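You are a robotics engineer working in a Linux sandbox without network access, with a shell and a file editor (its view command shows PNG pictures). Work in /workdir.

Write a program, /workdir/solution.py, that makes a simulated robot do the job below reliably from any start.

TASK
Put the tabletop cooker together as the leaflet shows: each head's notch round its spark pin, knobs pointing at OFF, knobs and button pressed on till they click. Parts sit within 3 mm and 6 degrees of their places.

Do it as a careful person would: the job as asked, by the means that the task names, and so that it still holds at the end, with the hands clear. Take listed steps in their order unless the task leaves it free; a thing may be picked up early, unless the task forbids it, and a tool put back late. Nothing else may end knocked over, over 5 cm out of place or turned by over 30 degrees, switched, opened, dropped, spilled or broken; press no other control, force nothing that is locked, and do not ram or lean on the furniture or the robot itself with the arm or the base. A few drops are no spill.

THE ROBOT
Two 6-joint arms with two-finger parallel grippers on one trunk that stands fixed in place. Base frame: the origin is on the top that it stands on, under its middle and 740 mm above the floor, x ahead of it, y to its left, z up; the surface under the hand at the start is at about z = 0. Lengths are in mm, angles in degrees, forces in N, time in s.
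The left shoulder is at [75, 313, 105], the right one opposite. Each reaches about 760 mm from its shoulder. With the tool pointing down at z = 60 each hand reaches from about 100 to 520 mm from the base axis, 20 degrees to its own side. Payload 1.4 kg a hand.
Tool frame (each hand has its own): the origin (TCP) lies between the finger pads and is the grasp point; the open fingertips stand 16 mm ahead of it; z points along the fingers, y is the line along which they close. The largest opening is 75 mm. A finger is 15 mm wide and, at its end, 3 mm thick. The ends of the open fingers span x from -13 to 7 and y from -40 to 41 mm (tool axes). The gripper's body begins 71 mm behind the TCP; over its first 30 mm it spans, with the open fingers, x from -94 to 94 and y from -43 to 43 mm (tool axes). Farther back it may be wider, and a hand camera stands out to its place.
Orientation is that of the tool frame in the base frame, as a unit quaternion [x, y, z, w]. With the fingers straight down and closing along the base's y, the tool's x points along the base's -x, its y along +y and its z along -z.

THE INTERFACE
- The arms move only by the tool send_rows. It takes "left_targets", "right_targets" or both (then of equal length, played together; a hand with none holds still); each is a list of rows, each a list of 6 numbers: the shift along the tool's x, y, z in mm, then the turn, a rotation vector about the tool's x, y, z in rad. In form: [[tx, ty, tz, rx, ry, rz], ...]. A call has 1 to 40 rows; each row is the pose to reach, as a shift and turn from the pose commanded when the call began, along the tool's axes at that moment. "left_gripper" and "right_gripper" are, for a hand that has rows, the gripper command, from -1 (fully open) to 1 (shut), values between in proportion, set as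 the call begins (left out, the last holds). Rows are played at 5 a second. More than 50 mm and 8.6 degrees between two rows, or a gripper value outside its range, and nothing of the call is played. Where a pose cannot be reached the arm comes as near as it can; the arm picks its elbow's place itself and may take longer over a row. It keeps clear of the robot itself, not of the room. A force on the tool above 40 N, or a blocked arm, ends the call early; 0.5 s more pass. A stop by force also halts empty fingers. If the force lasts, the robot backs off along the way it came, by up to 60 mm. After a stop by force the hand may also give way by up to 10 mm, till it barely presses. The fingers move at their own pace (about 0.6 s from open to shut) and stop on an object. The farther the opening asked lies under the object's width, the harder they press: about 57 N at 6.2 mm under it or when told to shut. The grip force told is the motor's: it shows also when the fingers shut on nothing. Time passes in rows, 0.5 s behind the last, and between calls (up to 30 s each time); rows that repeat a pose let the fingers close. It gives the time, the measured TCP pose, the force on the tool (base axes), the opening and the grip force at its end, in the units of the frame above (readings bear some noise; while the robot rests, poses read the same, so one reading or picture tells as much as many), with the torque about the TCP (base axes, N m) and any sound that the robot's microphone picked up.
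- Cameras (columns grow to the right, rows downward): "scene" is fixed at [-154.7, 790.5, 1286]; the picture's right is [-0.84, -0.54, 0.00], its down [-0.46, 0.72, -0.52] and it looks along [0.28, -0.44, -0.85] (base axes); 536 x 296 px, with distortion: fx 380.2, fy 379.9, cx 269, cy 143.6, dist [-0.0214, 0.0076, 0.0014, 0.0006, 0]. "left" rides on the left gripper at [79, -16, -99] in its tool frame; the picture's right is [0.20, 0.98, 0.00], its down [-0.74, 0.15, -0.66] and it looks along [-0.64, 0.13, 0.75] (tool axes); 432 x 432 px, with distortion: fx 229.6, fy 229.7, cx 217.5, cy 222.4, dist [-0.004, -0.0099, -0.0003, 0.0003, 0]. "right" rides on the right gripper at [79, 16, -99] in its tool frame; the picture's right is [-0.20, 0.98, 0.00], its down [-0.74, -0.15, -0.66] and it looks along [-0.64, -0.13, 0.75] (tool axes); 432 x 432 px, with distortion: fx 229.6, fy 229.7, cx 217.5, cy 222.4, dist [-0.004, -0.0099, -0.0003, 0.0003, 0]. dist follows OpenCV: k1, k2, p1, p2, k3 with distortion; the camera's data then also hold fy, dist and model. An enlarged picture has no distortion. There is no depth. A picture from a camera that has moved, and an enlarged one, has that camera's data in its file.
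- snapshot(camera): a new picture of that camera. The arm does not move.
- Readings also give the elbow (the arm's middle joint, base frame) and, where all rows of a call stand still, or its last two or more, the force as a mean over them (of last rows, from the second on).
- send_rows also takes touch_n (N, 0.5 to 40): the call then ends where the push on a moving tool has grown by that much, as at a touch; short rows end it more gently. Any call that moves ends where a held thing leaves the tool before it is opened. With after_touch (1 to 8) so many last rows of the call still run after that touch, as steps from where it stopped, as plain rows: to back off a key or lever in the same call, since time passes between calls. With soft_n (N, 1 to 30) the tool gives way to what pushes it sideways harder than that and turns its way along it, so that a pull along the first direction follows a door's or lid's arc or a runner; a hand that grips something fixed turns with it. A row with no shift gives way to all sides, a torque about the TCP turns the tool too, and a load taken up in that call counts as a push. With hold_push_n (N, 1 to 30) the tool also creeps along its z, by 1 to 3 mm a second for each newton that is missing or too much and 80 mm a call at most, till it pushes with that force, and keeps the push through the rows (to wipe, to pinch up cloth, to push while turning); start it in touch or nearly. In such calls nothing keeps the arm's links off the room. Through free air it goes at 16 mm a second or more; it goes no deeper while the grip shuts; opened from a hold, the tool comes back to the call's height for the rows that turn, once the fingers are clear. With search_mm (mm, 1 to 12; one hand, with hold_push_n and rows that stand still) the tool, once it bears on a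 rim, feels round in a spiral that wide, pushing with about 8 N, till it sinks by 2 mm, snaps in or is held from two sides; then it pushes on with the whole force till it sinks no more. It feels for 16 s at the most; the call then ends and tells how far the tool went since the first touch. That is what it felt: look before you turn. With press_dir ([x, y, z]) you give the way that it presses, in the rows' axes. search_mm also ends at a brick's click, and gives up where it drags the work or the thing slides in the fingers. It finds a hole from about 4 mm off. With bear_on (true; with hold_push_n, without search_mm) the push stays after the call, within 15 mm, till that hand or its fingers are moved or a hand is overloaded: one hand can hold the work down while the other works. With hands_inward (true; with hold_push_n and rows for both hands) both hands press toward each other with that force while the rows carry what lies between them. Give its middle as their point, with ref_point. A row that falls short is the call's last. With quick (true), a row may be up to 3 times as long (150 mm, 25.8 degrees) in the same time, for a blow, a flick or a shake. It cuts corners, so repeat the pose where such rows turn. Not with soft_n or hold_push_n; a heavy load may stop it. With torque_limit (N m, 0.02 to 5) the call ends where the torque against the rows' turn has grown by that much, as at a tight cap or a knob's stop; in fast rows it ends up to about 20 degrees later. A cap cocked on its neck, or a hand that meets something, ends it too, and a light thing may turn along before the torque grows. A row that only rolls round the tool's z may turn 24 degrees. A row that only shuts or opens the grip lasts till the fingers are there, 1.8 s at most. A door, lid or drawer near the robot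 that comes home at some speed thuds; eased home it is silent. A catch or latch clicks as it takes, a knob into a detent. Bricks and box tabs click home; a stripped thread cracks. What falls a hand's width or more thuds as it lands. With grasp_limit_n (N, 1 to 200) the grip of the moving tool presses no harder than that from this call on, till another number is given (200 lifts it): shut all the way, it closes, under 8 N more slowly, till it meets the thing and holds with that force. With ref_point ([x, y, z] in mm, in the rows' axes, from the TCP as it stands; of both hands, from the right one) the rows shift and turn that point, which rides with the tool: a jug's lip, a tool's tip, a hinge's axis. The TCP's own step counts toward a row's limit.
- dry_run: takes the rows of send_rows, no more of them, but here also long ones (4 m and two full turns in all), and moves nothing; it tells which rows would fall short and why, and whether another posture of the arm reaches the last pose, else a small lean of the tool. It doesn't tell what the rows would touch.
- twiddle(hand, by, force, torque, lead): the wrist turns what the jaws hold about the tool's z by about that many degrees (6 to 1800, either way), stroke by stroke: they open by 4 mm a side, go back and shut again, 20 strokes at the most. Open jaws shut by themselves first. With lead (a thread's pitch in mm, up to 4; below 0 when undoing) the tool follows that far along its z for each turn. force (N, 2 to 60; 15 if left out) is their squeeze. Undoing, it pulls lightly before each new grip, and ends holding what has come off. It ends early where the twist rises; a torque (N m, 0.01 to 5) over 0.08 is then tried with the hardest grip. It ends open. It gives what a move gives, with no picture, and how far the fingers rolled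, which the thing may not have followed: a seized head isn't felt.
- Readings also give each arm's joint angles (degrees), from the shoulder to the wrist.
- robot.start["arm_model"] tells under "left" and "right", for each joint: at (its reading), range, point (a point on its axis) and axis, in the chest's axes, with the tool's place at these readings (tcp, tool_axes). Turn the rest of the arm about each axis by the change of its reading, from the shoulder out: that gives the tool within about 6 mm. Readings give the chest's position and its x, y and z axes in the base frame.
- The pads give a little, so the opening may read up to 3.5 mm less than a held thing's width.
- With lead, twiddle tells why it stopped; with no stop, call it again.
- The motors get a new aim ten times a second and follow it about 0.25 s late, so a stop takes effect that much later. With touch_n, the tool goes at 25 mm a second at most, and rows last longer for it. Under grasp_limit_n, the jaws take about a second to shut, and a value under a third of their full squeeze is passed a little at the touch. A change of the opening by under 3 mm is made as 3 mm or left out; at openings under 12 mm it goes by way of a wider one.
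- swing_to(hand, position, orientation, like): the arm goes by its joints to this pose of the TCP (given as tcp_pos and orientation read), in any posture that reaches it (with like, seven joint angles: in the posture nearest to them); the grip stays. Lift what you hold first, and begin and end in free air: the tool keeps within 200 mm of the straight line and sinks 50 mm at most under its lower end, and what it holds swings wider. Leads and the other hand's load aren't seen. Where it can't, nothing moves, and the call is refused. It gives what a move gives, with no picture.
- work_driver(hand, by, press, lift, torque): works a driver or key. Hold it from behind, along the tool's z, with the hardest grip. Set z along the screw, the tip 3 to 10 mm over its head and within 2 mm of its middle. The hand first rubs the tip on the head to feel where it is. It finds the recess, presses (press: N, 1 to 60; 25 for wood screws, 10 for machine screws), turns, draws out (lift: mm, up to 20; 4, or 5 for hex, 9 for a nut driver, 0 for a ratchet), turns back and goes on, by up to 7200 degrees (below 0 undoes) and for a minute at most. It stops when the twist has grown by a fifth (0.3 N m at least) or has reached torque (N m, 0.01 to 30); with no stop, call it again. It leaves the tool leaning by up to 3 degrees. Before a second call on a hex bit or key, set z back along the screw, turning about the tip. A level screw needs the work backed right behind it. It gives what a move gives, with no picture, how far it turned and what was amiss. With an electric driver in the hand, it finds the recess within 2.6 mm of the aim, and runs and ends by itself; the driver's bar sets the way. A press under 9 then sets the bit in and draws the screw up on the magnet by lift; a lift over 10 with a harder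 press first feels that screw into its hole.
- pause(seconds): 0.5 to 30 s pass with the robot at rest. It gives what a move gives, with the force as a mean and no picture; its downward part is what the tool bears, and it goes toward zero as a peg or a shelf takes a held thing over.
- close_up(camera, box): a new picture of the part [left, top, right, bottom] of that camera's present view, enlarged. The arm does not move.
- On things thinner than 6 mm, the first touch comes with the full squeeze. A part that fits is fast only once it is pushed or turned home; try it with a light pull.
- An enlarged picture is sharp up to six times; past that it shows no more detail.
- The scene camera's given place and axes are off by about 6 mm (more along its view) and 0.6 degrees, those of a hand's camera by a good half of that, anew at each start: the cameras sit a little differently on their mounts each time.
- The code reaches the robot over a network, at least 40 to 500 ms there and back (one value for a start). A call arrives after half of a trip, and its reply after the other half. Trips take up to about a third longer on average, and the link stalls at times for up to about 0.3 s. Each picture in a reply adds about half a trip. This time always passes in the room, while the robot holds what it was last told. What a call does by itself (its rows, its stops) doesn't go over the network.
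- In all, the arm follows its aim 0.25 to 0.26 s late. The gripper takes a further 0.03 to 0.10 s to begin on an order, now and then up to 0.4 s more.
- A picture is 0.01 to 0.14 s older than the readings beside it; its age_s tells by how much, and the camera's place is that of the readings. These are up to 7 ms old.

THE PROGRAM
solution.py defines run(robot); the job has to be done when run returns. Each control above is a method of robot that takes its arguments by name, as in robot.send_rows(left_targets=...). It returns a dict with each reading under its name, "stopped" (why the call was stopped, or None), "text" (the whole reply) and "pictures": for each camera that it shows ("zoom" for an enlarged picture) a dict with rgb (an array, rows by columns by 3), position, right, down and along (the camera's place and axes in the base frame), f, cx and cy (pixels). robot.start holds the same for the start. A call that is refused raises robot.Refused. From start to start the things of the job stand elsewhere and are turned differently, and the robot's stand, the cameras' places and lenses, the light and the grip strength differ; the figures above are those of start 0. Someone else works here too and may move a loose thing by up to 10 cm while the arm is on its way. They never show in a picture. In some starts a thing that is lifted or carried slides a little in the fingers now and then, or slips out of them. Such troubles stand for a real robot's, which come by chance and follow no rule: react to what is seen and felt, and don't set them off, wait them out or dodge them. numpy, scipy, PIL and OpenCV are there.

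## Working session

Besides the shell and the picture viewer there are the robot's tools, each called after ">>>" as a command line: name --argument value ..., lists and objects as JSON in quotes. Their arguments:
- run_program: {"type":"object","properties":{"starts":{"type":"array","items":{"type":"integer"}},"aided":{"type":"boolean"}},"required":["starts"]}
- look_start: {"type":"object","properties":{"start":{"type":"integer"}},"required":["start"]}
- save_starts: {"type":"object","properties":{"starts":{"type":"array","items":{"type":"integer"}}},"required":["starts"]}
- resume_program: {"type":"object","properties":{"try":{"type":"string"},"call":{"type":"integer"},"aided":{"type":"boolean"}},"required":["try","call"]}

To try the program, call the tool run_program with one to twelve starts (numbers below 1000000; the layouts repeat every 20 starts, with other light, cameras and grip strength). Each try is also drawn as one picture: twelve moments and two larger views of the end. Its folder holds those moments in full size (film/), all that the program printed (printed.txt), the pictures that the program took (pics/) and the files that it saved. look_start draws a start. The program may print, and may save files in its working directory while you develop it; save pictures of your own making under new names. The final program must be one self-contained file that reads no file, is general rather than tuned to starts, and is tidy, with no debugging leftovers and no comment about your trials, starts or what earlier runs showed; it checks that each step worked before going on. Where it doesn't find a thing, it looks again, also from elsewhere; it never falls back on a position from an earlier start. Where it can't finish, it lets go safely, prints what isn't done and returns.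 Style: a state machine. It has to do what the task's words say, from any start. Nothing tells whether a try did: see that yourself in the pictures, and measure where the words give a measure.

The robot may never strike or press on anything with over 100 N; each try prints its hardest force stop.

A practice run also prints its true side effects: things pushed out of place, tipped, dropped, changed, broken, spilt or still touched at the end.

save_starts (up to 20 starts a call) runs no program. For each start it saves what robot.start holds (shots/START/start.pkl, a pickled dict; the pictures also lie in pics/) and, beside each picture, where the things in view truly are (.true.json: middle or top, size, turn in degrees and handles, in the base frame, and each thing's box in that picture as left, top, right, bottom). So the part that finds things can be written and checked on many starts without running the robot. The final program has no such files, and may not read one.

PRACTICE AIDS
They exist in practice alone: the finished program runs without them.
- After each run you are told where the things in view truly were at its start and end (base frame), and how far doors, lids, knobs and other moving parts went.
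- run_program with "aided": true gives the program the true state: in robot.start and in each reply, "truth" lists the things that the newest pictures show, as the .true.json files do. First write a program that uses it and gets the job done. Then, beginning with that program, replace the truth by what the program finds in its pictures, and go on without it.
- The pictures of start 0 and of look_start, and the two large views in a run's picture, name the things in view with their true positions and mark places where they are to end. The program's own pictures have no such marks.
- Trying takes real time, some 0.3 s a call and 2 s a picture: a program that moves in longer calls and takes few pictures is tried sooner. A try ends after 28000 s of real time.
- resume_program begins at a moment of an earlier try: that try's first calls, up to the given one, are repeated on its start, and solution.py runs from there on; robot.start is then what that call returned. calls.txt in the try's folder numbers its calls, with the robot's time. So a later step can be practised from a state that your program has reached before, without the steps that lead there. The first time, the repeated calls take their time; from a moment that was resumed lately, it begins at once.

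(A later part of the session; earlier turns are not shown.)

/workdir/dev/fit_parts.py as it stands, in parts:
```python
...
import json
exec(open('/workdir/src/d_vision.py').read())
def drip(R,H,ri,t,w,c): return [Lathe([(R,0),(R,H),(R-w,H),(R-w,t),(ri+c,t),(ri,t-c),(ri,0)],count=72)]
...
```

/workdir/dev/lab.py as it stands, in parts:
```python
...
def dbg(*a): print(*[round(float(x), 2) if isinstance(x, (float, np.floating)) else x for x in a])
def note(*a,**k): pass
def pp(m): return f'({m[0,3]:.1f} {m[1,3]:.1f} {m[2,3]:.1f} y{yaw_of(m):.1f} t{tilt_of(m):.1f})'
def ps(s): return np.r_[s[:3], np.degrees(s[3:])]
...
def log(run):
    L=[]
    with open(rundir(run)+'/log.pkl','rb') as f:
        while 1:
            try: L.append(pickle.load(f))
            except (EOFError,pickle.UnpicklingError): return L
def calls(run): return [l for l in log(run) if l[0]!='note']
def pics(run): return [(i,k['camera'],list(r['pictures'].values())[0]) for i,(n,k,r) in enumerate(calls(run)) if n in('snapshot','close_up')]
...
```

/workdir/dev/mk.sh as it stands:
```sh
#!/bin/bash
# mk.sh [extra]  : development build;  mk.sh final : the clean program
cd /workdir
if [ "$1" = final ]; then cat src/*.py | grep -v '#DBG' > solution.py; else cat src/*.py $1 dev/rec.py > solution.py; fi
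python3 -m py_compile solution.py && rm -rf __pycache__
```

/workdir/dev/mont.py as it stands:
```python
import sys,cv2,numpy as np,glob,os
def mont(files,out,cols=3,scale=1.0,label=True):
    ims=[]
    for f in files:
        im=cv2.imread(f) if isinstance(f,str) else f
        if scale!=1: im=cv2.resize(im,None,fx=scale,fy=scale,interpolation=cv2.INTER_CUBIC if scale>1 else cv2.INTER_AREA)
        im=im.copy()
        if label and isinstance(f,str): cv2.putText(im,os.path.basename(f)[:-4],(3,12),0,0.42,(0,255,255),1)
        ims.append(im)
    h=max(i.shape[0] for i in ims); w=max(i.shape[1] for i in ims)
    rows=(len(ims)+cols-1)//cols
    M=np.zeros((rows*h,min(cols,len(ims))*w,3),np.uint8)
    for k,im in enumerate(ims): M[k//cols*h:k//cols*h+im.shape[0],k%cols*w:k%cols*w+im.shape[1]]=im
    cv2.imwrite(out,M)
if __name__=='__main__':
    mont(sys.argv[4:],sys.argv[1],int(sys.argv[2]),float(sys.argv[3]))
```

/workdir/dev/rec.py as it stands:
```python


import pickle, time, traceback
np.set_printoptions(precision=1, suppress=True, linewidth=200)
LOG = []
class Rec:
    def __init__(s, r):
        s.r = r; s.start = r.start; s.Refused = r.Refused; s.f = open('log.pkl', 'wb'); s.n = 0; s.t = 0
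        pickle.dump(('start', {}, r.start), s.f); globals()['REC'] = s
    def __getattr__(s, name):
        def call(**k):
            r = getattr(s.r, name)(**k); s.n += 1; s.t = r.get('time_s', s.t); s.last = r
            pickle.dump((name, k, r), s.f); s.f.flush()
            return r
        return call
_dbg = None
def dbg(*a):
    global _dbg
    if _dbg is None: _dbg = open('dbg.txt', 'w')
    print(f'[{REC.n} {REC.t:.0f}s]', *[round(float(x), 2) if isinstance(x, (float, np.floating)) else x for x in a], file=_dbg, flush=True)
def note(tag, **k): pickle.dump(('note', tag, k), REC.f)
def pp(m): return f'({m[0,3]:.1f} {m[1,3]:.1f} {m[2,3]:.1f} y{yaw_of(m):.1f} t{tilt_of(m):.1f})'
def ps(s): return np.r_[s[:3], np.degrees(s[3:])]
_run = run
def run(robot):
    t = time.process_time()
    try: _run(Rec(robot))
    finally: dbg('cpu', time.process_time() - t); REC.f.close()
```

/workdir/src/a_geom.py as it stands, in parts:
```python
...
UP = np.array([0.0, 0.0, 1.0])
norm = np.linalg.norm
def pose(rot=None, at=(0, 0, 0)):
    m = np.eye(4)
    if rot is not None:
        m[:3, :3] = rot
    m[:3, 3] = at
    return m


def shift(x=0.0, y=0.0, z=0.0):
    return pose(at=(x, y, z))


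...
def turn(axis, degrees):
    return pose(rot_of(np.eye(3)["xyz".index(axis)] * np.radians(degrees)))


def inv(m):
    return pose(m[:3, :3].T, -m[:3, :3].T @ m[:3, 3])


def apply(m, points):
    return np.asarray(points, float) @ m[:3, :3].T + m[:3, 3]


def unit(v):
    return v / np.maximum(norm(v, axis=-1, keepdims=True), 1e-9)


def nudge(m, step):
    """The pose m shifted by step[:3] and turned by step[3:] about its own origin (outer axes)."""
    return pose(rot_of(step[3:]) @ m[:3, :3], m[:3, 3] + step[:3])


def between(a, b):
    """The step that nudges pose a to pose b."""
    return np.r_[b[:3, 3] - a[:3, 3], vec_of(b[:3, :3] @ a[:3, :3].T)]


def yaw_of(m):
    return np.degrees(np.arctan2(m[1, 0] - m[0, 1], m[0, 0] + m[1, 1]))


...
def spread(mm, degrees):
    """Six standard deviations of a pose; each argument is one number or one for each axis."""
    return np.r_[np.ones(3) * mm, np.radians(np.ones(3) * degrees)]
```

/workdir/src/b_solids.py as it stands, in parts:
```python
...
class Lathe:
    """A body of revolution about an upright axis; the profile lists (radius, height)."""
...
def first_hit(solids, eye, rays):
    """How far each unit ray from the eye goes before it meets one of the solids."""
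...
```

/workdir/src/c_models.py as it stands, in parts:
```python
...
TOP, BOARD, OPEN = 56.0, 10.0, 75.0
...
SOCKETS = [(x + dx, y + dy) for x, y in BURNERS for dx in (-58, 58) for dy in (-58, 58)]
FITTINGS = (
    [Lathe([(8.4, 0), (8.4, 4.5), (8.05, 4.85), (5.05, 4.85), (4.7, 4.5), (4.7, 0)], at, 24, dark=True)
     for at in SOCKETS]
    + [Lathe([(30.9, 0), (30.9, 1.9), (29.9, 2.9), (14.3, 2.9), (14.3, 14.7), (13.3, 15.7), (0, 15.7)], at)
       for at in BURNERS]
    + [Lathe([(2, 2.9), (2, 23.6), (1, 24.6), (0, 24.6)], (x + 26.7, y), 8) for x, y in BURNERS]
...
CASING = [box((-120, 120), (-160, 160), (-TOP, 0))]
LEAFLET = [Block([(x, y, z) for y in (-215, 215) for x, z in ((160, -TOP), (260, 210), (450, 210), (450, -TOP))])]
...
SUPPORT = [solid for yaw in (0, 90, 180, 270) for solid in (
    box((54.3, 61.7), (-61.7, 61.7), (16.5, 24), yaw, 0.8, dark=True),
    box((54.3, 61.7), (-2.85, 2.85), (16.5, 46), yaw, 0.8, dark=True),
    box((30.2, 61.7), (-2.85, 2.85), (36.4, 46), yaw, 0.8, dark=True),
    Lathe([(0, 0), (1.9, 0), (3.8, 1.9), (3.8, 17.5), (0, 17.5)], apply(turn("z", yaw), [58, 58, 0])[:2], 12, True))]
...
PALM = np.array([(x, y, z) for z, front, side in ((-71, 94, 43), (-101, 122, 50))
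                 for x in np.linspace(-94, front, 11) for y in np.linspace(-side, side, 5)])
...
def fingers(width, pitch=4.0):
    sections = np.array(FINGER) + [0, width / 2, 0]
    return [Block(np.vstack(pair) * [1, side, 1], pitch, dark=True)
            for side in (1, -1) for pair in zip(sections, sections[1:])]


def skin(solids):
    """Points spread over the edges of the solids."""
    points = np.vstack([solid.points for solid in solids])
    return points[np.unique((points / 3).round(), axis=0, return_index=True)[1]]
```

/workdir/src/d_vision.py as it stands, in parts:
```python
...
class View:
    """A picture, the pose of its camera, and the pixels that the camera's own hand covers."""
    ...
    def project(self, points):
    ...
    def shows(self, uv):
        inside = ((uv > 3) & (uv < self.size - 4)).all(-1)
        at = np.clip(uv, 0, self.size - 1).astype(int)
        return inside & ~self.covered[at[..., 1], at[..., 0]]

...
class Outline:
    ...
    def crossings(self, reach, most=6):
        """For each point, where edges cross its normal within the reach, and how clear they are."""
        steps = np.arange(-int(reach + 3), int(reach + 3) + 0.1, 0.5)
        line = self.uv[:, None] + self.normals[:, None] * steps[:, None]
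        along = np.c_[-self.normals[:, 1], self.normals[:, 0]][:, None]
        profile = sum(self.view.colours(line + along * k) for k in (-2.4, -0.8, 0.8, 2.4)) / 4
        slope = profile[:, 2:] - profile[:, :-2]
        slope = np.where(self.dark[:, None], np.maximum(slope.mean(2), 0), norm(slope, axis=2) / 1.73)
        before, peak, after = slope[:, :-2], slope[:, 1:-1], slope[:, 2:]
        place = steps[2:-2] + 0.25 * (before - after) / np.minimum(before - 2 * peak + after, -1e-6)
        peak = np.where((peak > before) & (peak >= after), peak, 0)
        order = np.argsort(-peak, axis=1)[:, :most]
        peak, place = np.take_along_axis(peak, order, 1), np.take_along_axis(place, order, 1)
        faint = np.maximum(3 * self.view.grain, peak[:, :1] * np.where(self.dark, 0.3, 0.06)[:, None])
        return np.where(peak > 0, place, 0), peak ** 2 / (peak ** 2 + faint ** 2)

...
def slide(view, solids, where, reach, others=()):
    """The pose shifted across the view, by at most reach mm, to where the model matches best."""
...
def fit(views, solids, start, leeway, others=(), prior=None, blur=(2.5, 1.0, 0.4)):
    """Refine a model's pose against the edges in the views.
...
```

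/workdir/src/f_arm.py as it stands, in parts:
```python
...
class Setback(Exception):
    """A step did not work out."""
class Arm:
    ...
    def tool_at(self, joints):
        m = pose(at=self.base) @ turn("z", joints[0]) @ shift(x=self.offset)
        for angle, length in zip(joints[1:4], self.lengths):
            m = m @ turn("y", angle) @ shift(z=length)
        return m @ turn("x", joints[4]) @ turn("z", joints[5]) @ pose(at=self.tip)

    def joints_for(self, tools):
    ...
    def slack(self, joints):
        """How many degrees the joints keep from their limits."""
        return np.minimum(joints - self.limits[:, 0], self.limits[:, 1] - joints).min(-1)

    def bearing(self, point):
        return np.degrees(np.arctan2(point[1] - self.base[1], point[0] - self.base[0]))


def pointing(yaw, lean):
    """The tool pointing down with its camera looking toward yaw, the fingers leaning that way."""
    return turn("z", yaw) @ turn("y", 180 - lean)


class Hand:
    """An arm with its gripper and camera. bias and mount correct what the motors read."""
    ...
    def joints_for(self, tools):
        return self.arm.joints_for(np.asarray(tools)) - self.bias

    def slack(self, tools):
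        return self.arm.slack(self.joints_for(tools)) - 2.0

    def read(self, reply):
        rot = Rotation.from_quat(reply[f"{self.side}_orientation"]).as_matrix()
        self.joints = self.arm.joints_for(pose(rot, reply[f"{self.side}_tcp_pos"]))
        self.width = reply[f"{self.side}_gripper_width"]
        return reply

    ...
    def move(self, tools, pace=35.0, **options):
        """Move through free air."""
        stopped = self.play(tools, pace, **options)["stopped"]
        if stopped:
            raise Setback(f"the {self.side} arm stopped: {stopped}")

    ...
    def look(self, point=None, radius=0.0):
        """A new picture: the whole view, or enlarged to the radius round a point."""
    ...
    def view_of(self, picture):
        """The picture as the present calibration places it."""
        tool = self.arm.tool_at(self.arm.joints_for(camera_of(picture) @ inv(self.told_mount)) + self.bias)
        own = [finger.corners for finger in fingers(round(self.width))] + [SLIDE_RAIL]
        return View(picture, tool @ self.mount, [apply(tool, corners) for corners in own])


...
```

View /workdir/dev/m.png

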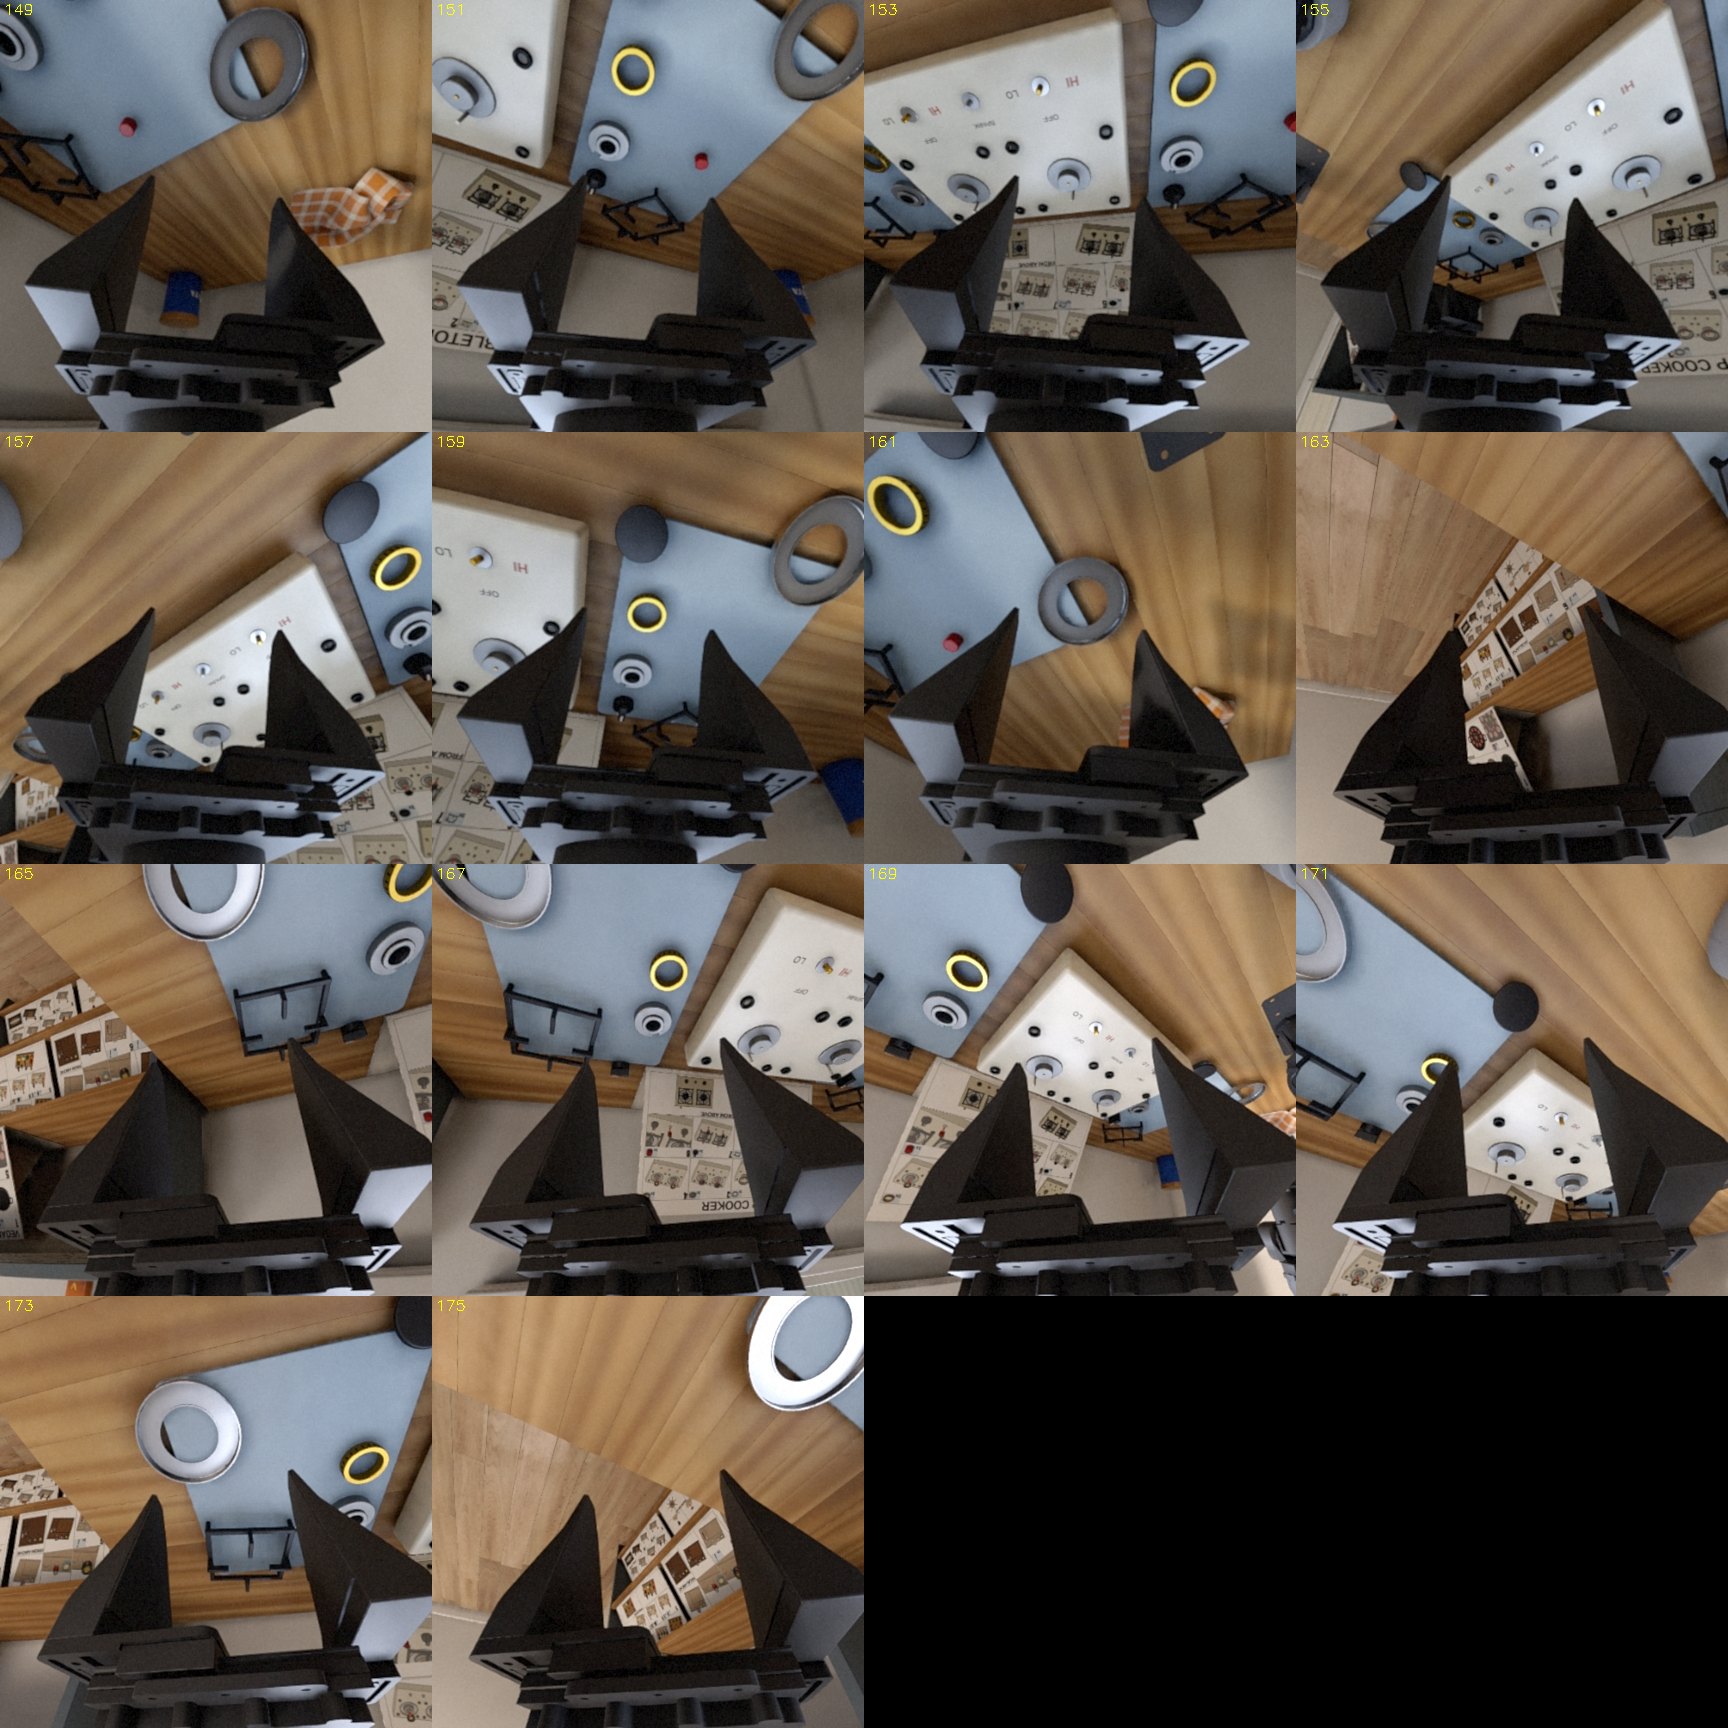

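```bash
cd /workdir; cat > src/e_plan.py <<'E'
# ---------------------------------------------------------------- the table seen from above

CELL, CORNER, CELLS = 2.0, np.array([-40.0, -600.0]), (400, 700)
GRID = np.dstack([np.moveaxis(np.indices(CELLS), 0, 2) * CELL + CORNER, np.zeros(CELLS)])


def cell_of(points):
    index = np.clip(((np.asarray(points)[..., :2] - CORNER) / CELL).round().astype(int), 0, np.array(CELLS) - 1)
    return index[..., 0], index[..., 1]


def patch(radius):
    """The x and y of the cells in a square round the origin."""
    half = int(radius / CELL)
    return np.mgrid[-half:half + 1, -half:half + 1] * CELL


def disc(radius, hole=-1.0):
    distance = np.hypot(*patch(radius))
    return ((distance <= radius) & (distance > hole)).astype(np.uint8)


def mean_over(image, mask):
    return cv2.filter2D(image.astype(np.float32), -1, (mask / mask.sum()).astype(np.float32))


def from_above(view, height):
    """The picture laid on the grid at a height, and the cells that it shows."""
    points = GRID + UP * height
    rays, uv = unit(points - view.camera[:3, 3]), view.project(points)
    shown = view.shows(uv) & (rays @ view.camera[:3, 2] > 0.55) & (rays[..., 2] < -0.42)
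    return np.maximum(view.colours(uv), 0) + 6, shown


def peaks(score, apart, least, most):
    """The best cells of a map of scores, at least so many mm apart."""
    score, found = score.astype(np.float32), []
    while len(found) < most and score.max() > least:
        found.append(np.unravel_index(score.argmax(), score.shape))
        cv2.circle(score, (int(found[-1][1]), int(found[-1][0])), int(apart / CELL), least, -1)
    return found


def cooker_guesses(view):
    """Poses at which dark spots on a light ground make the pattern of the cooker's sockets."""
    colours, shown = from_above(view, TOP + 3)
    light = np.log(colours.mean(2))
    spots = np.clip(cv2.erode(light, disc(19, 16)) - mean_over(light, disc(7)), 0, 0.7)
    spots = cv2.GaussianBlur(cv2.dilate(np.where(shown, spots, 0).astype(np.float32), disc(6)), (0, 0), 1.0)
    yaws = np.arange(-30, 31, 2)
    scores = np.array([sum(np.roll(spots, -(socket / CELL).round().astype(int), (0, 1))
                           for socket in SOCKETS @ turn("z", yaw)[:2, :2].T) for yaw in yaws])
    return [shift(*GRID[cell] + UP * TOP) @ turn("z", yaws[scores.argmax(0)[cell]])
            for cell in peaks(scores.max(0), 30, 1.5, 3)]


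def heights_of(bodies, ground):
    """The ground's heights with the bodies, each given as (solids, pose), standing on it."""
    heights = ground.astype(np.float32)
    for solids, where in bodies:
        points = apply(where, skin(solids))
        (top, left), (bottom, right) = cell_of(points.min(0) - CELL), cell_of(points.max(0) + CELL)
        window = np.s_[top:bottom + 1, left:right + 1]
        eye = points.mean(0) + UP * 2e4
        rays = unit(GRID[window].reshape(-1, 3) - eye)
        depth = first_hit(solids, apply(inv(where), eye), rays @ where[:3, :3])
        heights[window] = np.maximum(heights[window], (eye[2] + depth * rays[:, 2]).reshape(heights[window].shape))
    return heights


class Terrain:
    """What stands on the table, as a map of heights."""

    def __init__(self, bodies, ground):
        self.heights = heights_of(bodies, ground)
        self.widened = functools.lru_cache(maxsize=None)(lambda margin: cv2.dilate(self.heights, disc(margin)))

    def room(self, tools, shape, margin):
        """For each tool pose, how far the shape stays above all that is within the margin sideways."""
        tools = np.asarray(tools)
        points = shape @ tools[..., :3, :3].swapaxes(-1, -2) + tools[..., None, :3, 3]
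        return (points[..., 2] - self.widened(margin)[cell_of(points)]).min(-1)


E
cat > src/g_routes.py <<'E'
# ---------------------------------------------------------------- getting about


def hand_shape(width):
    return np.vstack([skin(fingers(round(width))), PALM])


def rise(hand, tool, shape, level):
    """Poses from the tool's straight up till the shape is above the level, leaning where the wrist must."""
    track = [tool]
    while apply(track[-1], shape)[:, 2].min() < level:
        ahead, aside, _ = turn("z", hand.arm.bearing(track[-1][:3, 3]))[:3, :3].T
        options = [nudge(track[-1], np.r_[5 * UP - back * ahead, -np.radians(lean) * aside])
                   for lean, back in ((0, 0), (0.5, 0), (1, 0), (1.5, 0), (2, 0), (1, 6), (0, 14))]
        fine = hand.slack(options) >= min(0.0, hand.slack(track[-1]))
        if not fine.any() or len(track) > 50:
            return None
        track.append(options[fine.argmax()])
    return track[:3:2] + track[5:-1:4] + track[-1:] if len(track) > 1 else track


def route(hand, goal, terrain, shape):
    """Poses that take the hand up, across at the lowest safe height, and down to the goal."""
    for level in range(20, 220, 8):
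        up, down = rise(hand, hand.tool, shape, level), rise(hand, goal, shape, level)
        if up is None or down is None:
            break
        across = [hand.arm.tool_at(joints) for joints in np.linspace(*hand.arm.joints_for(np.array([up[-1], down[-1]])), 30)]
        if terrain.room(across, shape, 14).min() > 12:
            return up[1:] + down[::-1]
    raise Setback(f"no clear way for the {hand.side} hand")


def vantage(hand, terrain, point, radius, swing=0.0, lean=0.0):
    """A tool pose with a free view of the point, as near to the wished swing and lean as can be."""
    choices = np.array(list(itertools.product(range(-60, 61, 15), range(-10, 36, 5), (1, 1.2, 1.5, 1.9), (-0.45, -0.25))))
    tools = []
    for aside, ahead, far, row in choices:
        tool = pointing(hand.arm.bearing(point) + aside, ahead)
        sight = unit(np.array([0, row, 1])) * far * max(200.0, 3.1 * radius)
        tools.append(shift(*point - apply(tool @ hand.mount, sight)) @ tool)
    cost = abs(choices - [swing, lean, 1, -0.45]) @ [1 / 15, 1 / 8, 4, 8]
    cost[(hand.slack(tools) < 0) | (terrain.room(tools, hand_shape(OPEN), 14) < 15)] = np.inf
    return tools[cost.argmin()] if np.isfinite(cost.min()) else None


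def lookout(hand, bearing, reach, height, lean):
    """A tool pose given from the arm's foot; the bearing counts toward the arm's own side."""
    return shift(*hand.arm.base[:2]) @ turn("z", bearing * hand.outward) @ shift(reach, 0, height) @ pointing(0, lean)


E
cat > src/h_calib.py <<'E'
# ---------------------------------------------------------------- calibration


def best_fit(views, solids, guesses, reach, leeway, others=(), blur=(2.5, 1.0, 0.4)):
    """The best of the fits that begin within reach mm of each guess."""
    fits = [fit(views, solids, slide(views[0], solids, guess, reach, others), leeway, others, blur=blur)
            for guess in guesses]
    return max(fits, key=lambda found: found.support * found.count ** 0.3)


def calibrate_mount(hand, pictures):
    """Find the camera's place on the hand from the outline of the open fingers."""
    views = [View(picture, hand.told_mount) for picture in pictures]
    sight = unit(hand.told_mount[:3, 3] - [0, 0, 10])
    found = best_fit(views, fingers(round(hand.width, 1), 2.0), [shift(*sight * depth) for depth in (-6, 0, 6)],
                     12, spread(6, 0.3), blur=(2.5, 1.2, 0.6, 0.4))
    dbg('mount', hand.side, ps(between(np.eye(4), found.pose)), found.support, found.count)  #DBG
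    hand.mount = inv(found.pose) @ hand.told_mount
    return found.support


def calibrate_joints(hands, sightings, cooker):
    """Set the joints' biases so that all sightings agree on one level cooker, and return its pose.

    A sighting is (hand, joint readings, the cooker's pose in the camera's frame, its covariance).
    """
    weights = [np.linalg.cholesky(np.linalg.inv(4 * doubt + np.diag(spread(0.8, 0.2) ** 2))).T for *_, doubt in sightings]

    def placed(x):
        return nudge(cooker, np.r_[x[:3], 0, 0, np.radians(x[3])])

    def misses(x):
        bias = dict(zip(hands, x[4:].reshape(-1, 6)))
        seen = [hand.arm.tool_at(joints + bias[hand]) @ hand.mount @ where for hand, joints, where, _ in sightings]
        return np.concatenate([weight @ between(placed(x), where) for weight, where in zip(weights, seen)]
                              + [x[2:3] * 3, (x[4:].reshape(-1, 6) / [1, 1, 1, 2, 2, 4]).ravel()])

    best = least_squares(misses, np.zeros(4 + 6 * len(hands)), loss="cauchy", f_scale=3.0).x
    for hand, bias in zip(hands, best[4:].reshape(-1, 6)):
        hand.bias = bias
    dbg('joints', best, pp(placed(best)), 'miss', norm(misses(best)[:6 * len(sightings)].reshape(-1, 6), axis=1))  #DBG
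    return placed(best)


E
python3 - <<'E'
s=open('/workdir/src/d_vision.py').read()
s=s.replace('np.maximum(slope.mean(2), 0), norm','np.maximum(slope.mean(2) + slope.max(2), 0) / 2, norm')
open('/workdir/src/d_vision.py','w').write(s)
E
cd dev; python3 - <<'E'
from lab import *
class R: start=calls(8)[0][2]
H={s:Hand(R,s) for s in('left','right')}
S=[];ims=[]
for i,c,p in pics(8):
    h=H[c]; v=h.view_of(p); t=time.time(); G=cooker_guesses(v); t1=time.time()
    for g in G:
        f=fit([v],FITTINGS,g,spread(12,3),blur=(4,2.5,1.2,.6)); print(i,c,pp(g),pp(f.pose),'%.2f %d  t %.2f %.2f'%(f.support,f.count,t1-t,time.time()-t1))
for c,h in H.items():
    P=[p for i,cc,p in pics(8) if cc==c]
    for k in(2,3,4): calibrate_mount(h,P[k:k+1])
    calibrate_mount(h,P[2:])
ck=shift(350,80,TOP)
t=time.time(); T=Terrain([(CASING+FITTINGS,ck),(LEAFLET,ck),(SUPPORT,shift(500,400,10))],np.full(CELLS,10.)); print(time.time()-t)
h=H['right']; g=vantage(h,T,apply(ck,[40,-78,0]),70); print(time.time()-t,pp(g),h.joints_for(g)); r=route(h,g,T,hand_shape(75)); print(time.time()-t,len(r))
E
```

```text
151 left (426.0 304.0 56.0 y20.0 t0.0) (418.5 303.6 57.3 y19.5 t7.5) 0.22 1168  t 0.16 0.22
151 left (470.0 196.0 56.0 y20.0 t0.0) (466.8 195.8 54.7 y20.1 t2.4) 0.24 950  t 0.16 0.40
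151 left (470.0 228.0 56.0 y-26.0 t0.0) (471.4 224.1 52.3 y-27.2 t0.8) 0.22 844  t 0.16 0.57
153 left (356.0 64.0 56.0 y-2.0 t0.0) (348.8 69.0 61.8 y-2.1 t2.6) 0.65 1195  t 0.14 0.22
153 left (236.0 68.0 56.0 y-2.0 t0.0) (233.5 73.6 60.7 y-2.5 t1.8) 0.31 850  t 0.14 0.39
153 left (360.0 224.0 56.0 y-2.0 t0.0) (355.9 224.6 56.9 y-2.2 t3.0) 0.42 1258  t 0.14 0.62
155 left (350.0 50.0 56.0 y0.0 t0.0) (345.6 57.7 62.2 y-2.1 t3.1) 0.64 1155  t 0.12 0.21
155 left (352.0 210.0 56.0 y0.0 t0.0) (352.7 213.3 53.0 y-2.0 t3.1) 0.57 716  t 0.12 0.35
155 left (234.0 50.0 56.0 y0.0 t0.0) (232.8 57.5 68.4 y0.0 t5.8) 0.22 1181  t 0.12 0.57
157 left (348.0 54.0 56.0 y2.0 t0.0) (341.6 62.5 61.2 y-1.5 t3.0) 0.62 798  t 0.14 0.15
157 left (232.0 50.0 56.0 y2.0 t0.0) (231.8 49.4 47.9 y4.7 t4.3) 0.19 1117  t 0.14 0.36
157 left (348.0 218.0 56.0 y-2.0 t0.0) (350.4 217.4 50.3 y-1.3 t2.8) 0.40 671  t 0.14 0.50
167 right (330.0 74.0 56.0 y0.0 t0.0) (336.3 79.3 52.7 y0.1 t1.9) 0.71 859  t 0.13 0.17
167 right (326.0 -34.0 56.0 y-2.0 t0.0) (326.8 -36.3 57.7 y-2.7 t1.9) 0.21 1068  t 0.13 0.37
167 right (440.0 -40.0 56.0 y0.0 t0.0) (446.2 -31.0 47.7 y1.1 t1.3) 0.26 817  t 0.13 0.53
169 right (330.0 60.0 56.0 y0.0 t0.0) (338.5 68.8 49.7 y0.2 t1.6) 0.68 1009  t 0.13 0.20
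169 right (330.0 -92.0 56.0 y0.0 t0.0) (339.3 -86.5 52.9 y-0.1 t2.7) 0.43 1184  t 0.13 0.43
169 right (330.0 -52.0 56.0 y0.0 t0.0) (339.4 -46.0 51.0 y-0.6 t1.8) 0.30 1132  t 0.13 0.65
171 right (334.0 64.0 56.0 y0.0 t0.0) (342.3 69.4 51.5 y-0.6 t1.2) 0.71 552  t 0.19 0.11
171 right (222.0 66.0 56.0 y0.0 t0.0) (227.5 70.0 57.0 y1.2 t3.9) 0.33 715  t 0.19 0.25
171 right (334.0 -92.0 56.0 y0.0 t0.0) (340.1 -86.7 52.8 y-0.9 t0.9) 0.45 910  t 0.19 0.43
mount left [ 1.04 -0.29  2.26  0.02 -0.15 -0.12] 0.49 284
mount left [ 1.06 -0.26  2.17 -0.02 -0.12 -0.06] 0.49 284
mount left [ 1.22 -0.36  1.11 -0.1  -0.49 -0.14] 0.52 284
mount left [ 1.06 -0.37  1.35 -0.14 -0.59 -0.25] 0.51 1420
mount right [ 4.21  3.47 -4.2   0.32 -0.09 -0.15] 0.55 281
mount right [ 4.23  3.45 -3.96  0.32  0.08 -0.14] 0.51 281
mount right [ 4.26  3.41 -4.19  0.24 -0.06 -0.28] 0.54 281
mount right [ 4.24  3.41 -4.11  0.27 -0.02 -0.25] 0.54 1405
0.014612674713134766
0.07620763778686523 (377.3 -10.6 168.7 y42.5 t165.0) [42.41 36.14 32.03 96.83 -0.02 -0.08]
0.08166980743408203 1
```

```bash
cd /workdir; sed -i 's/for cell in peaks(scores.max(0), 30, 1.5, 3)\]/for cell in peaks(scores.max(0), 30, 2.85, 3)]/' src/e_plan.py
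cat > dev/t2.py <<'E'
FEET = [Lathe([(48, 0), (48, 150), (0, 150)])]
def run(robot):
    H=[Hand(robot,s) for s in('left','right')]
    ck=None
    for h in H:
        h.move([lookout(h,0,240,220,15)])
    for h in H:
        for b in(-35,-55,-15):
            if ck is None:
                h.move([lookout(h,b,240,220,15)]); v=h.look()
                for g in cooker_guesses(v):
                    f=fit([v],FITTINGS,g,spread(12,3),blur=(4,2.5,1.2,.6)); dbg('find',b,pp(f.pose),f.support,f.count)
                    if f.support>.45: ck=shift(*f.pose[:2,3],TOP)@turn('z',yaw_of(f.pose)); break
    ground=np.full(CELLS,60.)
    bodies=lambda:[(CASING+FITTINGS,ck),(LEAFLET,ck)]+[(FEET,shift(*h.arm.base[:2])) for h in H]
    T=Terrain(bodies(),ground); S=[]
    def go(h,G): h.move(route(h,G,T,hand_shape(75))+[G])
    for h in H:
        P=[]; o=h.outward; seen=ck
        for (x,y),swing,lean in(((20,50),0,10),((20,50),45,15),((20,50),-45,15),((-40,60),0,0),((-20,0),0,30)):
            pt=apply(ck,[x,y*o,0]); G=vantage(h,T,pt,65,swing,lean)
            if G is None: dbg('no vantage'); continue
            go(h,G); v=h.look(); P.append(v.picture)
            f=best_fit([v],FITTINGS,[seen@turn('z',a) for a in(-5,0,5)],35,spread(12,3),blur=(4,2.5,1.2,.6))
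            z=h.look(apply(f.pose,[0,60*o,0]),90); g=fit([z,v],FITTINGS,f.pose,spread(3,1),blur=(1,.4))
            dbg(h.side,pp(f.pose),f.support,f.count,pp(g.pose),g.support,g.count)
            if f.support>.45: S.append((h,h.joints,inv(z.camera)@g.pose,g.doubt)); seen=f.pose
            if lean==0: P.insert(0,h.look(h.tool[:3,3],45).picture)
        calibrate_mount(h,P)
        go(h,lookout(h,0,240,220,15))
    ck=calibrate_joints(H,S,ck)
    note('calib',ck=ck,H={h.side:(h.bias,h.mount) for h in H})
    tr=[t for t in robot.start['truth'] if 'size' in t and max(t['size'])<130]
    T=Terrain(bodies()+[([Lathe([(t['size'][0]*.6,0),(t['size'][0]*.6,t['foot_top_z'][1]),(0,t['foot_top_z'][1])])],shift(*t['centre'][:2])) for t in tr],np.full(CELLS,10.))
    for h in H:
        for a in((-50,170,160,0),(-5,170,160,0),(40,170,160,0),(40,240,220,15),(5,240,220,15),(-30,240,220,15),(-20,370,205,20),(15,370,205,20)):
            G=lookout(h,*a)
            if G[1,3]<-420: continue
            go(h,G); h.look(); note('survey',n=REC.n,a=a)
        for t in tr:
            c=np.array(t['centre'])
            if (c[1]-ck[1,3])*h.outward<0: continue
            R=t['size'][0]*(.72 if t['name']=='pan support' else .55)
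            for sw in(0,45 if t['yaw']>-90 else -45)[:1+(t['name'] in('cooker knob','burner lid','drip ring'))]:
                G=vantage(h,T,c,R,sw)
                if G is None: dbg('no vantage',t); continue
                go(h,G); h.look(); h.look(c,R+14); note('part',n=REC.n,t=t,now=REC.last.get('truth'))
        go(h,lookout(h,0,240,220,15))
E
dev/mk.sh dev/t2.py
```

```text
(no output)
```

>>> run_program --starts '[0,12]' --aided true

```text
start 0: the program ran to its end; ended at 166 s after 127 calls; force stops 0; side effects: none; picture: runs/007_start0/film.png
truly, at the start (base frame, mm): tabletop cooker middle [358.0, 130.0, 41.0], turned -90.0 degrees; drip ring middle [220.0, 548.0, 14.0], turned -171.0 degrees; burner head middle [413.0, 362.0, 20.0], turned -115.0 degrees; flame ring middle [373.0, 558.0, 17.0], turned 47.0 degrees; burner lid middle [204.0, 338.0, 12.0], turned -6.0 degrees; pan support middle [522.0, 516.0, 28.0], turned -85.0 degrees; drip ring middle [244.0, -268.0, 16.0], turned -27.0 degrees; burner head middle [398.0, -110.0, 20.0], turned -68.0 degrees; flame ring middle [454.0, -198.0, 17.0], turned 33.0 degrees; burner lid middle [253.0, -80.0, 16.0], turned -80.0 degrees; pan support middle [452.0, -316.0, 28.0], turned -104.0 degrees; cooker knob middle [585.0, 376.0, 14.0], turned 85.0 degrees; cooker knob middle [529.0, -140.0, 19.0], turned -98.0 degrees; spark button middle [365.0, 488.0, 19.0], turned 72.0 degrees; drying board middle [353.0, -191.0, 5.0], turned -93.0 degrees; drying board middle [373.0, 445.0, 5.0], turned -90.0 degrees
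truly, at the end (base frame, mm): tabletop cooker middle [358.0, 130.0, 41.0], turned -90.0 degrees; drip ring middle [220.0, 548.0, 14.0], turned -171.0 degrees; burner head middle [413.0, 362.0, 20.0], turned -115.0 degrees; flame ring middle [373.0, 558.0, 17.0], turned 47.0 degrees; burner lid middle [204.0, 338.0, 12.0], turned -6.0 degrees; pan support middle [522.0, 516.0, 28.0], turned -85.0 degrees; drip ring middle [244.0, -268.0, 16.0], turned -27.0 degrees; burner head middle [398.0, -110.0, 20.0], turned -68.0 degrees; flame ring middle [454.0, -198.0, 17.0], turned 33.0 degrees; burner lid middle [253.0, -80.0, 16.0], turned -80.0 degrees; pan support middle [452.0, -316.0, 28.0], turned -104.0 degrees; cooker knob middle [585.0, 376.0, 14.0], turned 85.0 degrees; cooker knob middle [529.0, -140.0, 19.0], turned -98.0 degrees; spark button middle [365.0, 488.0, 19.0], turned 72.0 degrees; drying board middle [353.0, -191.0, 5.0], turned -93.0 degrees; drying board middle [373.0, 445.0, 5.0], turned -90.0 degrees

start 12: the program ran to its end; ended at 157 s after 127 calls; force stops 0; side effects: none; picture: runs/007_start12/film.png
truly, at the start (base frame, mm): tabletop cooker middle [379.0, 225.0, 41.0], turned -91.0 degrees; drip ring middle [267.0, 576.0, 16.0], turned -64.0 degrees; burner head middle [413.0, 462.0, 20.0], turned -115.0 degrees; flame ring middle [324.0, 458.0, 17.0], turned 175.0 degrees; burner lid middle [253.0, 462.0, 16.0], turned -90.0 degrees; pan support middle [479.0, 615.0, 28.0], turned 56.0 degrees; drip ring middle [265.0, -173.0, 16.0], turned 43.0 degrees; burner head middle [413.0, -2.0, 20.0], turned -65.0 degrees; flame ring middle [301.0, -40.0, 17.0], turned -44.0 degrees; burner lid middle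 [228.0, -11.0, 16.0], turned -7.0 degrees; pan support middle [449.0, -214.0, 28.0], turned 65.0 degrees; cooker knob middle [578.0, 492.0, 14.0], turned 23.0 degrees; cooker knob middle [526.0, -38.0, 24.0], turned 47.0 degrees; spark button middle [361.0, 525.0, 19.0], turned -90.0 degrees; drying board middle [373.0, 545.0, 5.0], turned -90.0 degrees; drying board middle [373.0, -85.0, 5.0], turned -90.0 degrees
truly, at the end (base frame, mm): tabletop cooker middle [379.0, 225.0, 41.0], turned -91.0 degrees; drip ring middle [267.0, 576.0, 16.0], turned -64.0 degrees; burner head middle [413.0, 462.0, 20.0], turned -115.0 degrees; flame ring middle [324.0, 458.0, 17.0], turned 175.0 degrees; burner lid middle [253.0, 462.0, 16.0], turned -90.0 degrees; pan support middle [479.0, 615.0, 28.0], turned 56.0 degrees; drip ring middle [265.0, -173.0, 16.0], turned 43.0 degrees; burner head middle [413.0, -2.0, 20.0], turned -65.0 degrees; flame ring middle [301.0, -40.0, 17.0], turned -44.0 degrees; burner lid middle [228.0, -11.0, 16.0], turned -7.0 degrees; pan support middle [449.0, -214.0, 28.0], turned 65.0 degrees; cooker knob middle [578.0, 492.0, 14.0], turned 23.0 degrees; cooker knob middle [526.0, -38.0, 24.0], turned 47.0 degrees; spark button middle [361.0, 525.0, 19.0], turned -90.0 degrees; drying board middle [373.0, -85.0, 5.0], turned -90.0 degrees; drying board middle [373.0, 545.0, 5.0], turned -90.0 degrees
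```

```bash
cd /workdir; cat runs/007*/dbg.txt
```

```text
[4 5s] find -35 (346.2 140.9 50.9 y1.8 t1.9) 0.72 1217
[7 8s] left (347.4 134.8 53.9 y1.9 t1.8) 0.73 873 (347.4 134.9 54.0 y1.9 t1.8) 0.68 1580
[10 12s] left (348.1 136.0 52.6 y1.7 t1.5) 0.67 801 (348.1 135.8 53.1 y1.7 t1.6) 0.66 1390
[13 18s] left (345.2 133.4 53.9 y2.0 t2.2) 0.69 1037 (345.3 133.3 53.8 y2.0 t2.2) 0.67 1916
[16 22s] left (346.4 136.1 53.5 y1.6 t2.1) 0.72 1028 (346.4 136.0 53.6 y1.6 t2.1) 0.7 1760
[20 26s] left (347.5 135.1 50.9 y1.8 t2.1) 0.71 1041 (347.5 135.2 50.9 y1.8 t2.0) 0.68 1663
[20 26s] mount left [ 0.1  1.6  1.3 -0.  -0.1 -0.1] 0.53 1503
[24 34s] right (347.8 137.9 63.0 y-3.6 t2.8) 0.71 931 (347.8 138.2 62.8 y-3.6 t2.8) 0.69 1625
[27 38s] right (346.3 134.4 62.6 y-3.9 t2.6) 0.74 969 (346.1 134.6 62.6 y-4.0 t2.3) 0.72 1920
[30 44s] right (350.0 138.0 62.5 y-3.6 t2.9) 0.7 777 (349.9 137.9 62.6 y-3.6 t3.0) 0.67 1271
[33 48s] right (346.4 134.1 61.4 y-3.7 t2.5) 0.69 1091 (347.0 134.1 61.3 y-3.6 t2.5) 0.62 1837
[37 52s] right (343.4 136.8 62.2 y-3.3 t3.2) 0.7 895 (343.4 136.9 62.0 y-3.4 t3.1) 0.68 1592
[37 52s] mount right [-1.6 -0.1  2.4  0.3  0.5 -0.4] 0.54 1509
[38 58s] joints [  2.8 -18.2  -0.   -3.1  -1.4  -0.4   0.4  -1.9   0.4   1.6  -0.2   0.4   0.5   0.9   1.5  -3.6] (349.0 122.7 56.0 y-1.3 t0.0) miss [1.3 2.6 2.2 1.6 2.2 1.4 3.4 3.  2.2 1.8]
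[127 166s] cpu 15.08
[4 6s] find -35 (379.2 215.2 61.2 y-1.6 t2.3) 0.73 1147
[7 9s] left (374.3 228.1 52.9 y-1.4 t2.4) 0.74 863 (374.3 228.1 52.9 y-1.4 t2.4) 0.73 1412
[10 13s] left (372.3 228.8 54.6 y-1.6 t2.2) 0.76 738 (372.3 228.7 54.8 y-1.6 t2.1) 0.72 1308
[13 18s] left (375.2 225.3 54.0 y-1.3 t2.4) 0.72 943 (375.2 225.1 53.5 y-1.2 t2.6) 0.69 1611
[16 22s] left (371.5 228.3 52.3 y-1.6 t1.8) 0.75 1111 (371.5 228.2 52.4 y-1.6 t1.9) 0.73 1797
[20 25s] left (376.2 222.8 61.7 y-1.1 t2.2) 0.73 1085 (376.0 222.8 61.7 y-1.1 t2.2) 0.71 1783
[20 25s] mount left [-2.2  0.9  3.3  0.3  0.4  0.1] 0.53 1518
[24 34s] right (367.8 238.3 71.8 y-2.0 t2.5) 0.66 932 (367.7 238.2 71.8 y-2.0 t2.4) 0.65 1728
[27 37s] right (366.3 234.9 67.3 y-1.7 t2.0) 0.64 889 (366.2 234.7 67.6 y-1.6 t1.9) 0.63 1723
[30 42s] right (367.9 239.0 72.1 y-1.8 t2.9) 0.67 719 (367.8 239.0 72.2 y-1.8 t2.8) 0.65 1431
[33 46s] right (367.8 237.5 73.2 y-1.9 t2.6) 0.66 1014 (367.9 237.5 73.1 y-1.9 t2.6) 0.64 1827
[37 49s] right (365.4 239.2 73.2 y-1.8 t2.5) 0.65 1081 (365.4 239.3 73.3 y-1.8 t2.6) 0.64 1906
[37 49s] mount right [-2.2  2.2 -1.5  0.3  0.1 -0.2] 0.53 1497
[38 55s] joints [-21.3  12.    0.    1.8   0.9  -0.4   1.    1.7   1.1  -0.7  -0.1   0.1   1.2   1.2  -1.   -1.9] (358.0 227.2 56.0 y0.2 t0.0) miss [1.3 1.9 2.5 2.7 2.  1.3 2.2 2.2 1.2 1.7]
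[127 157s] cpu 15.07
```

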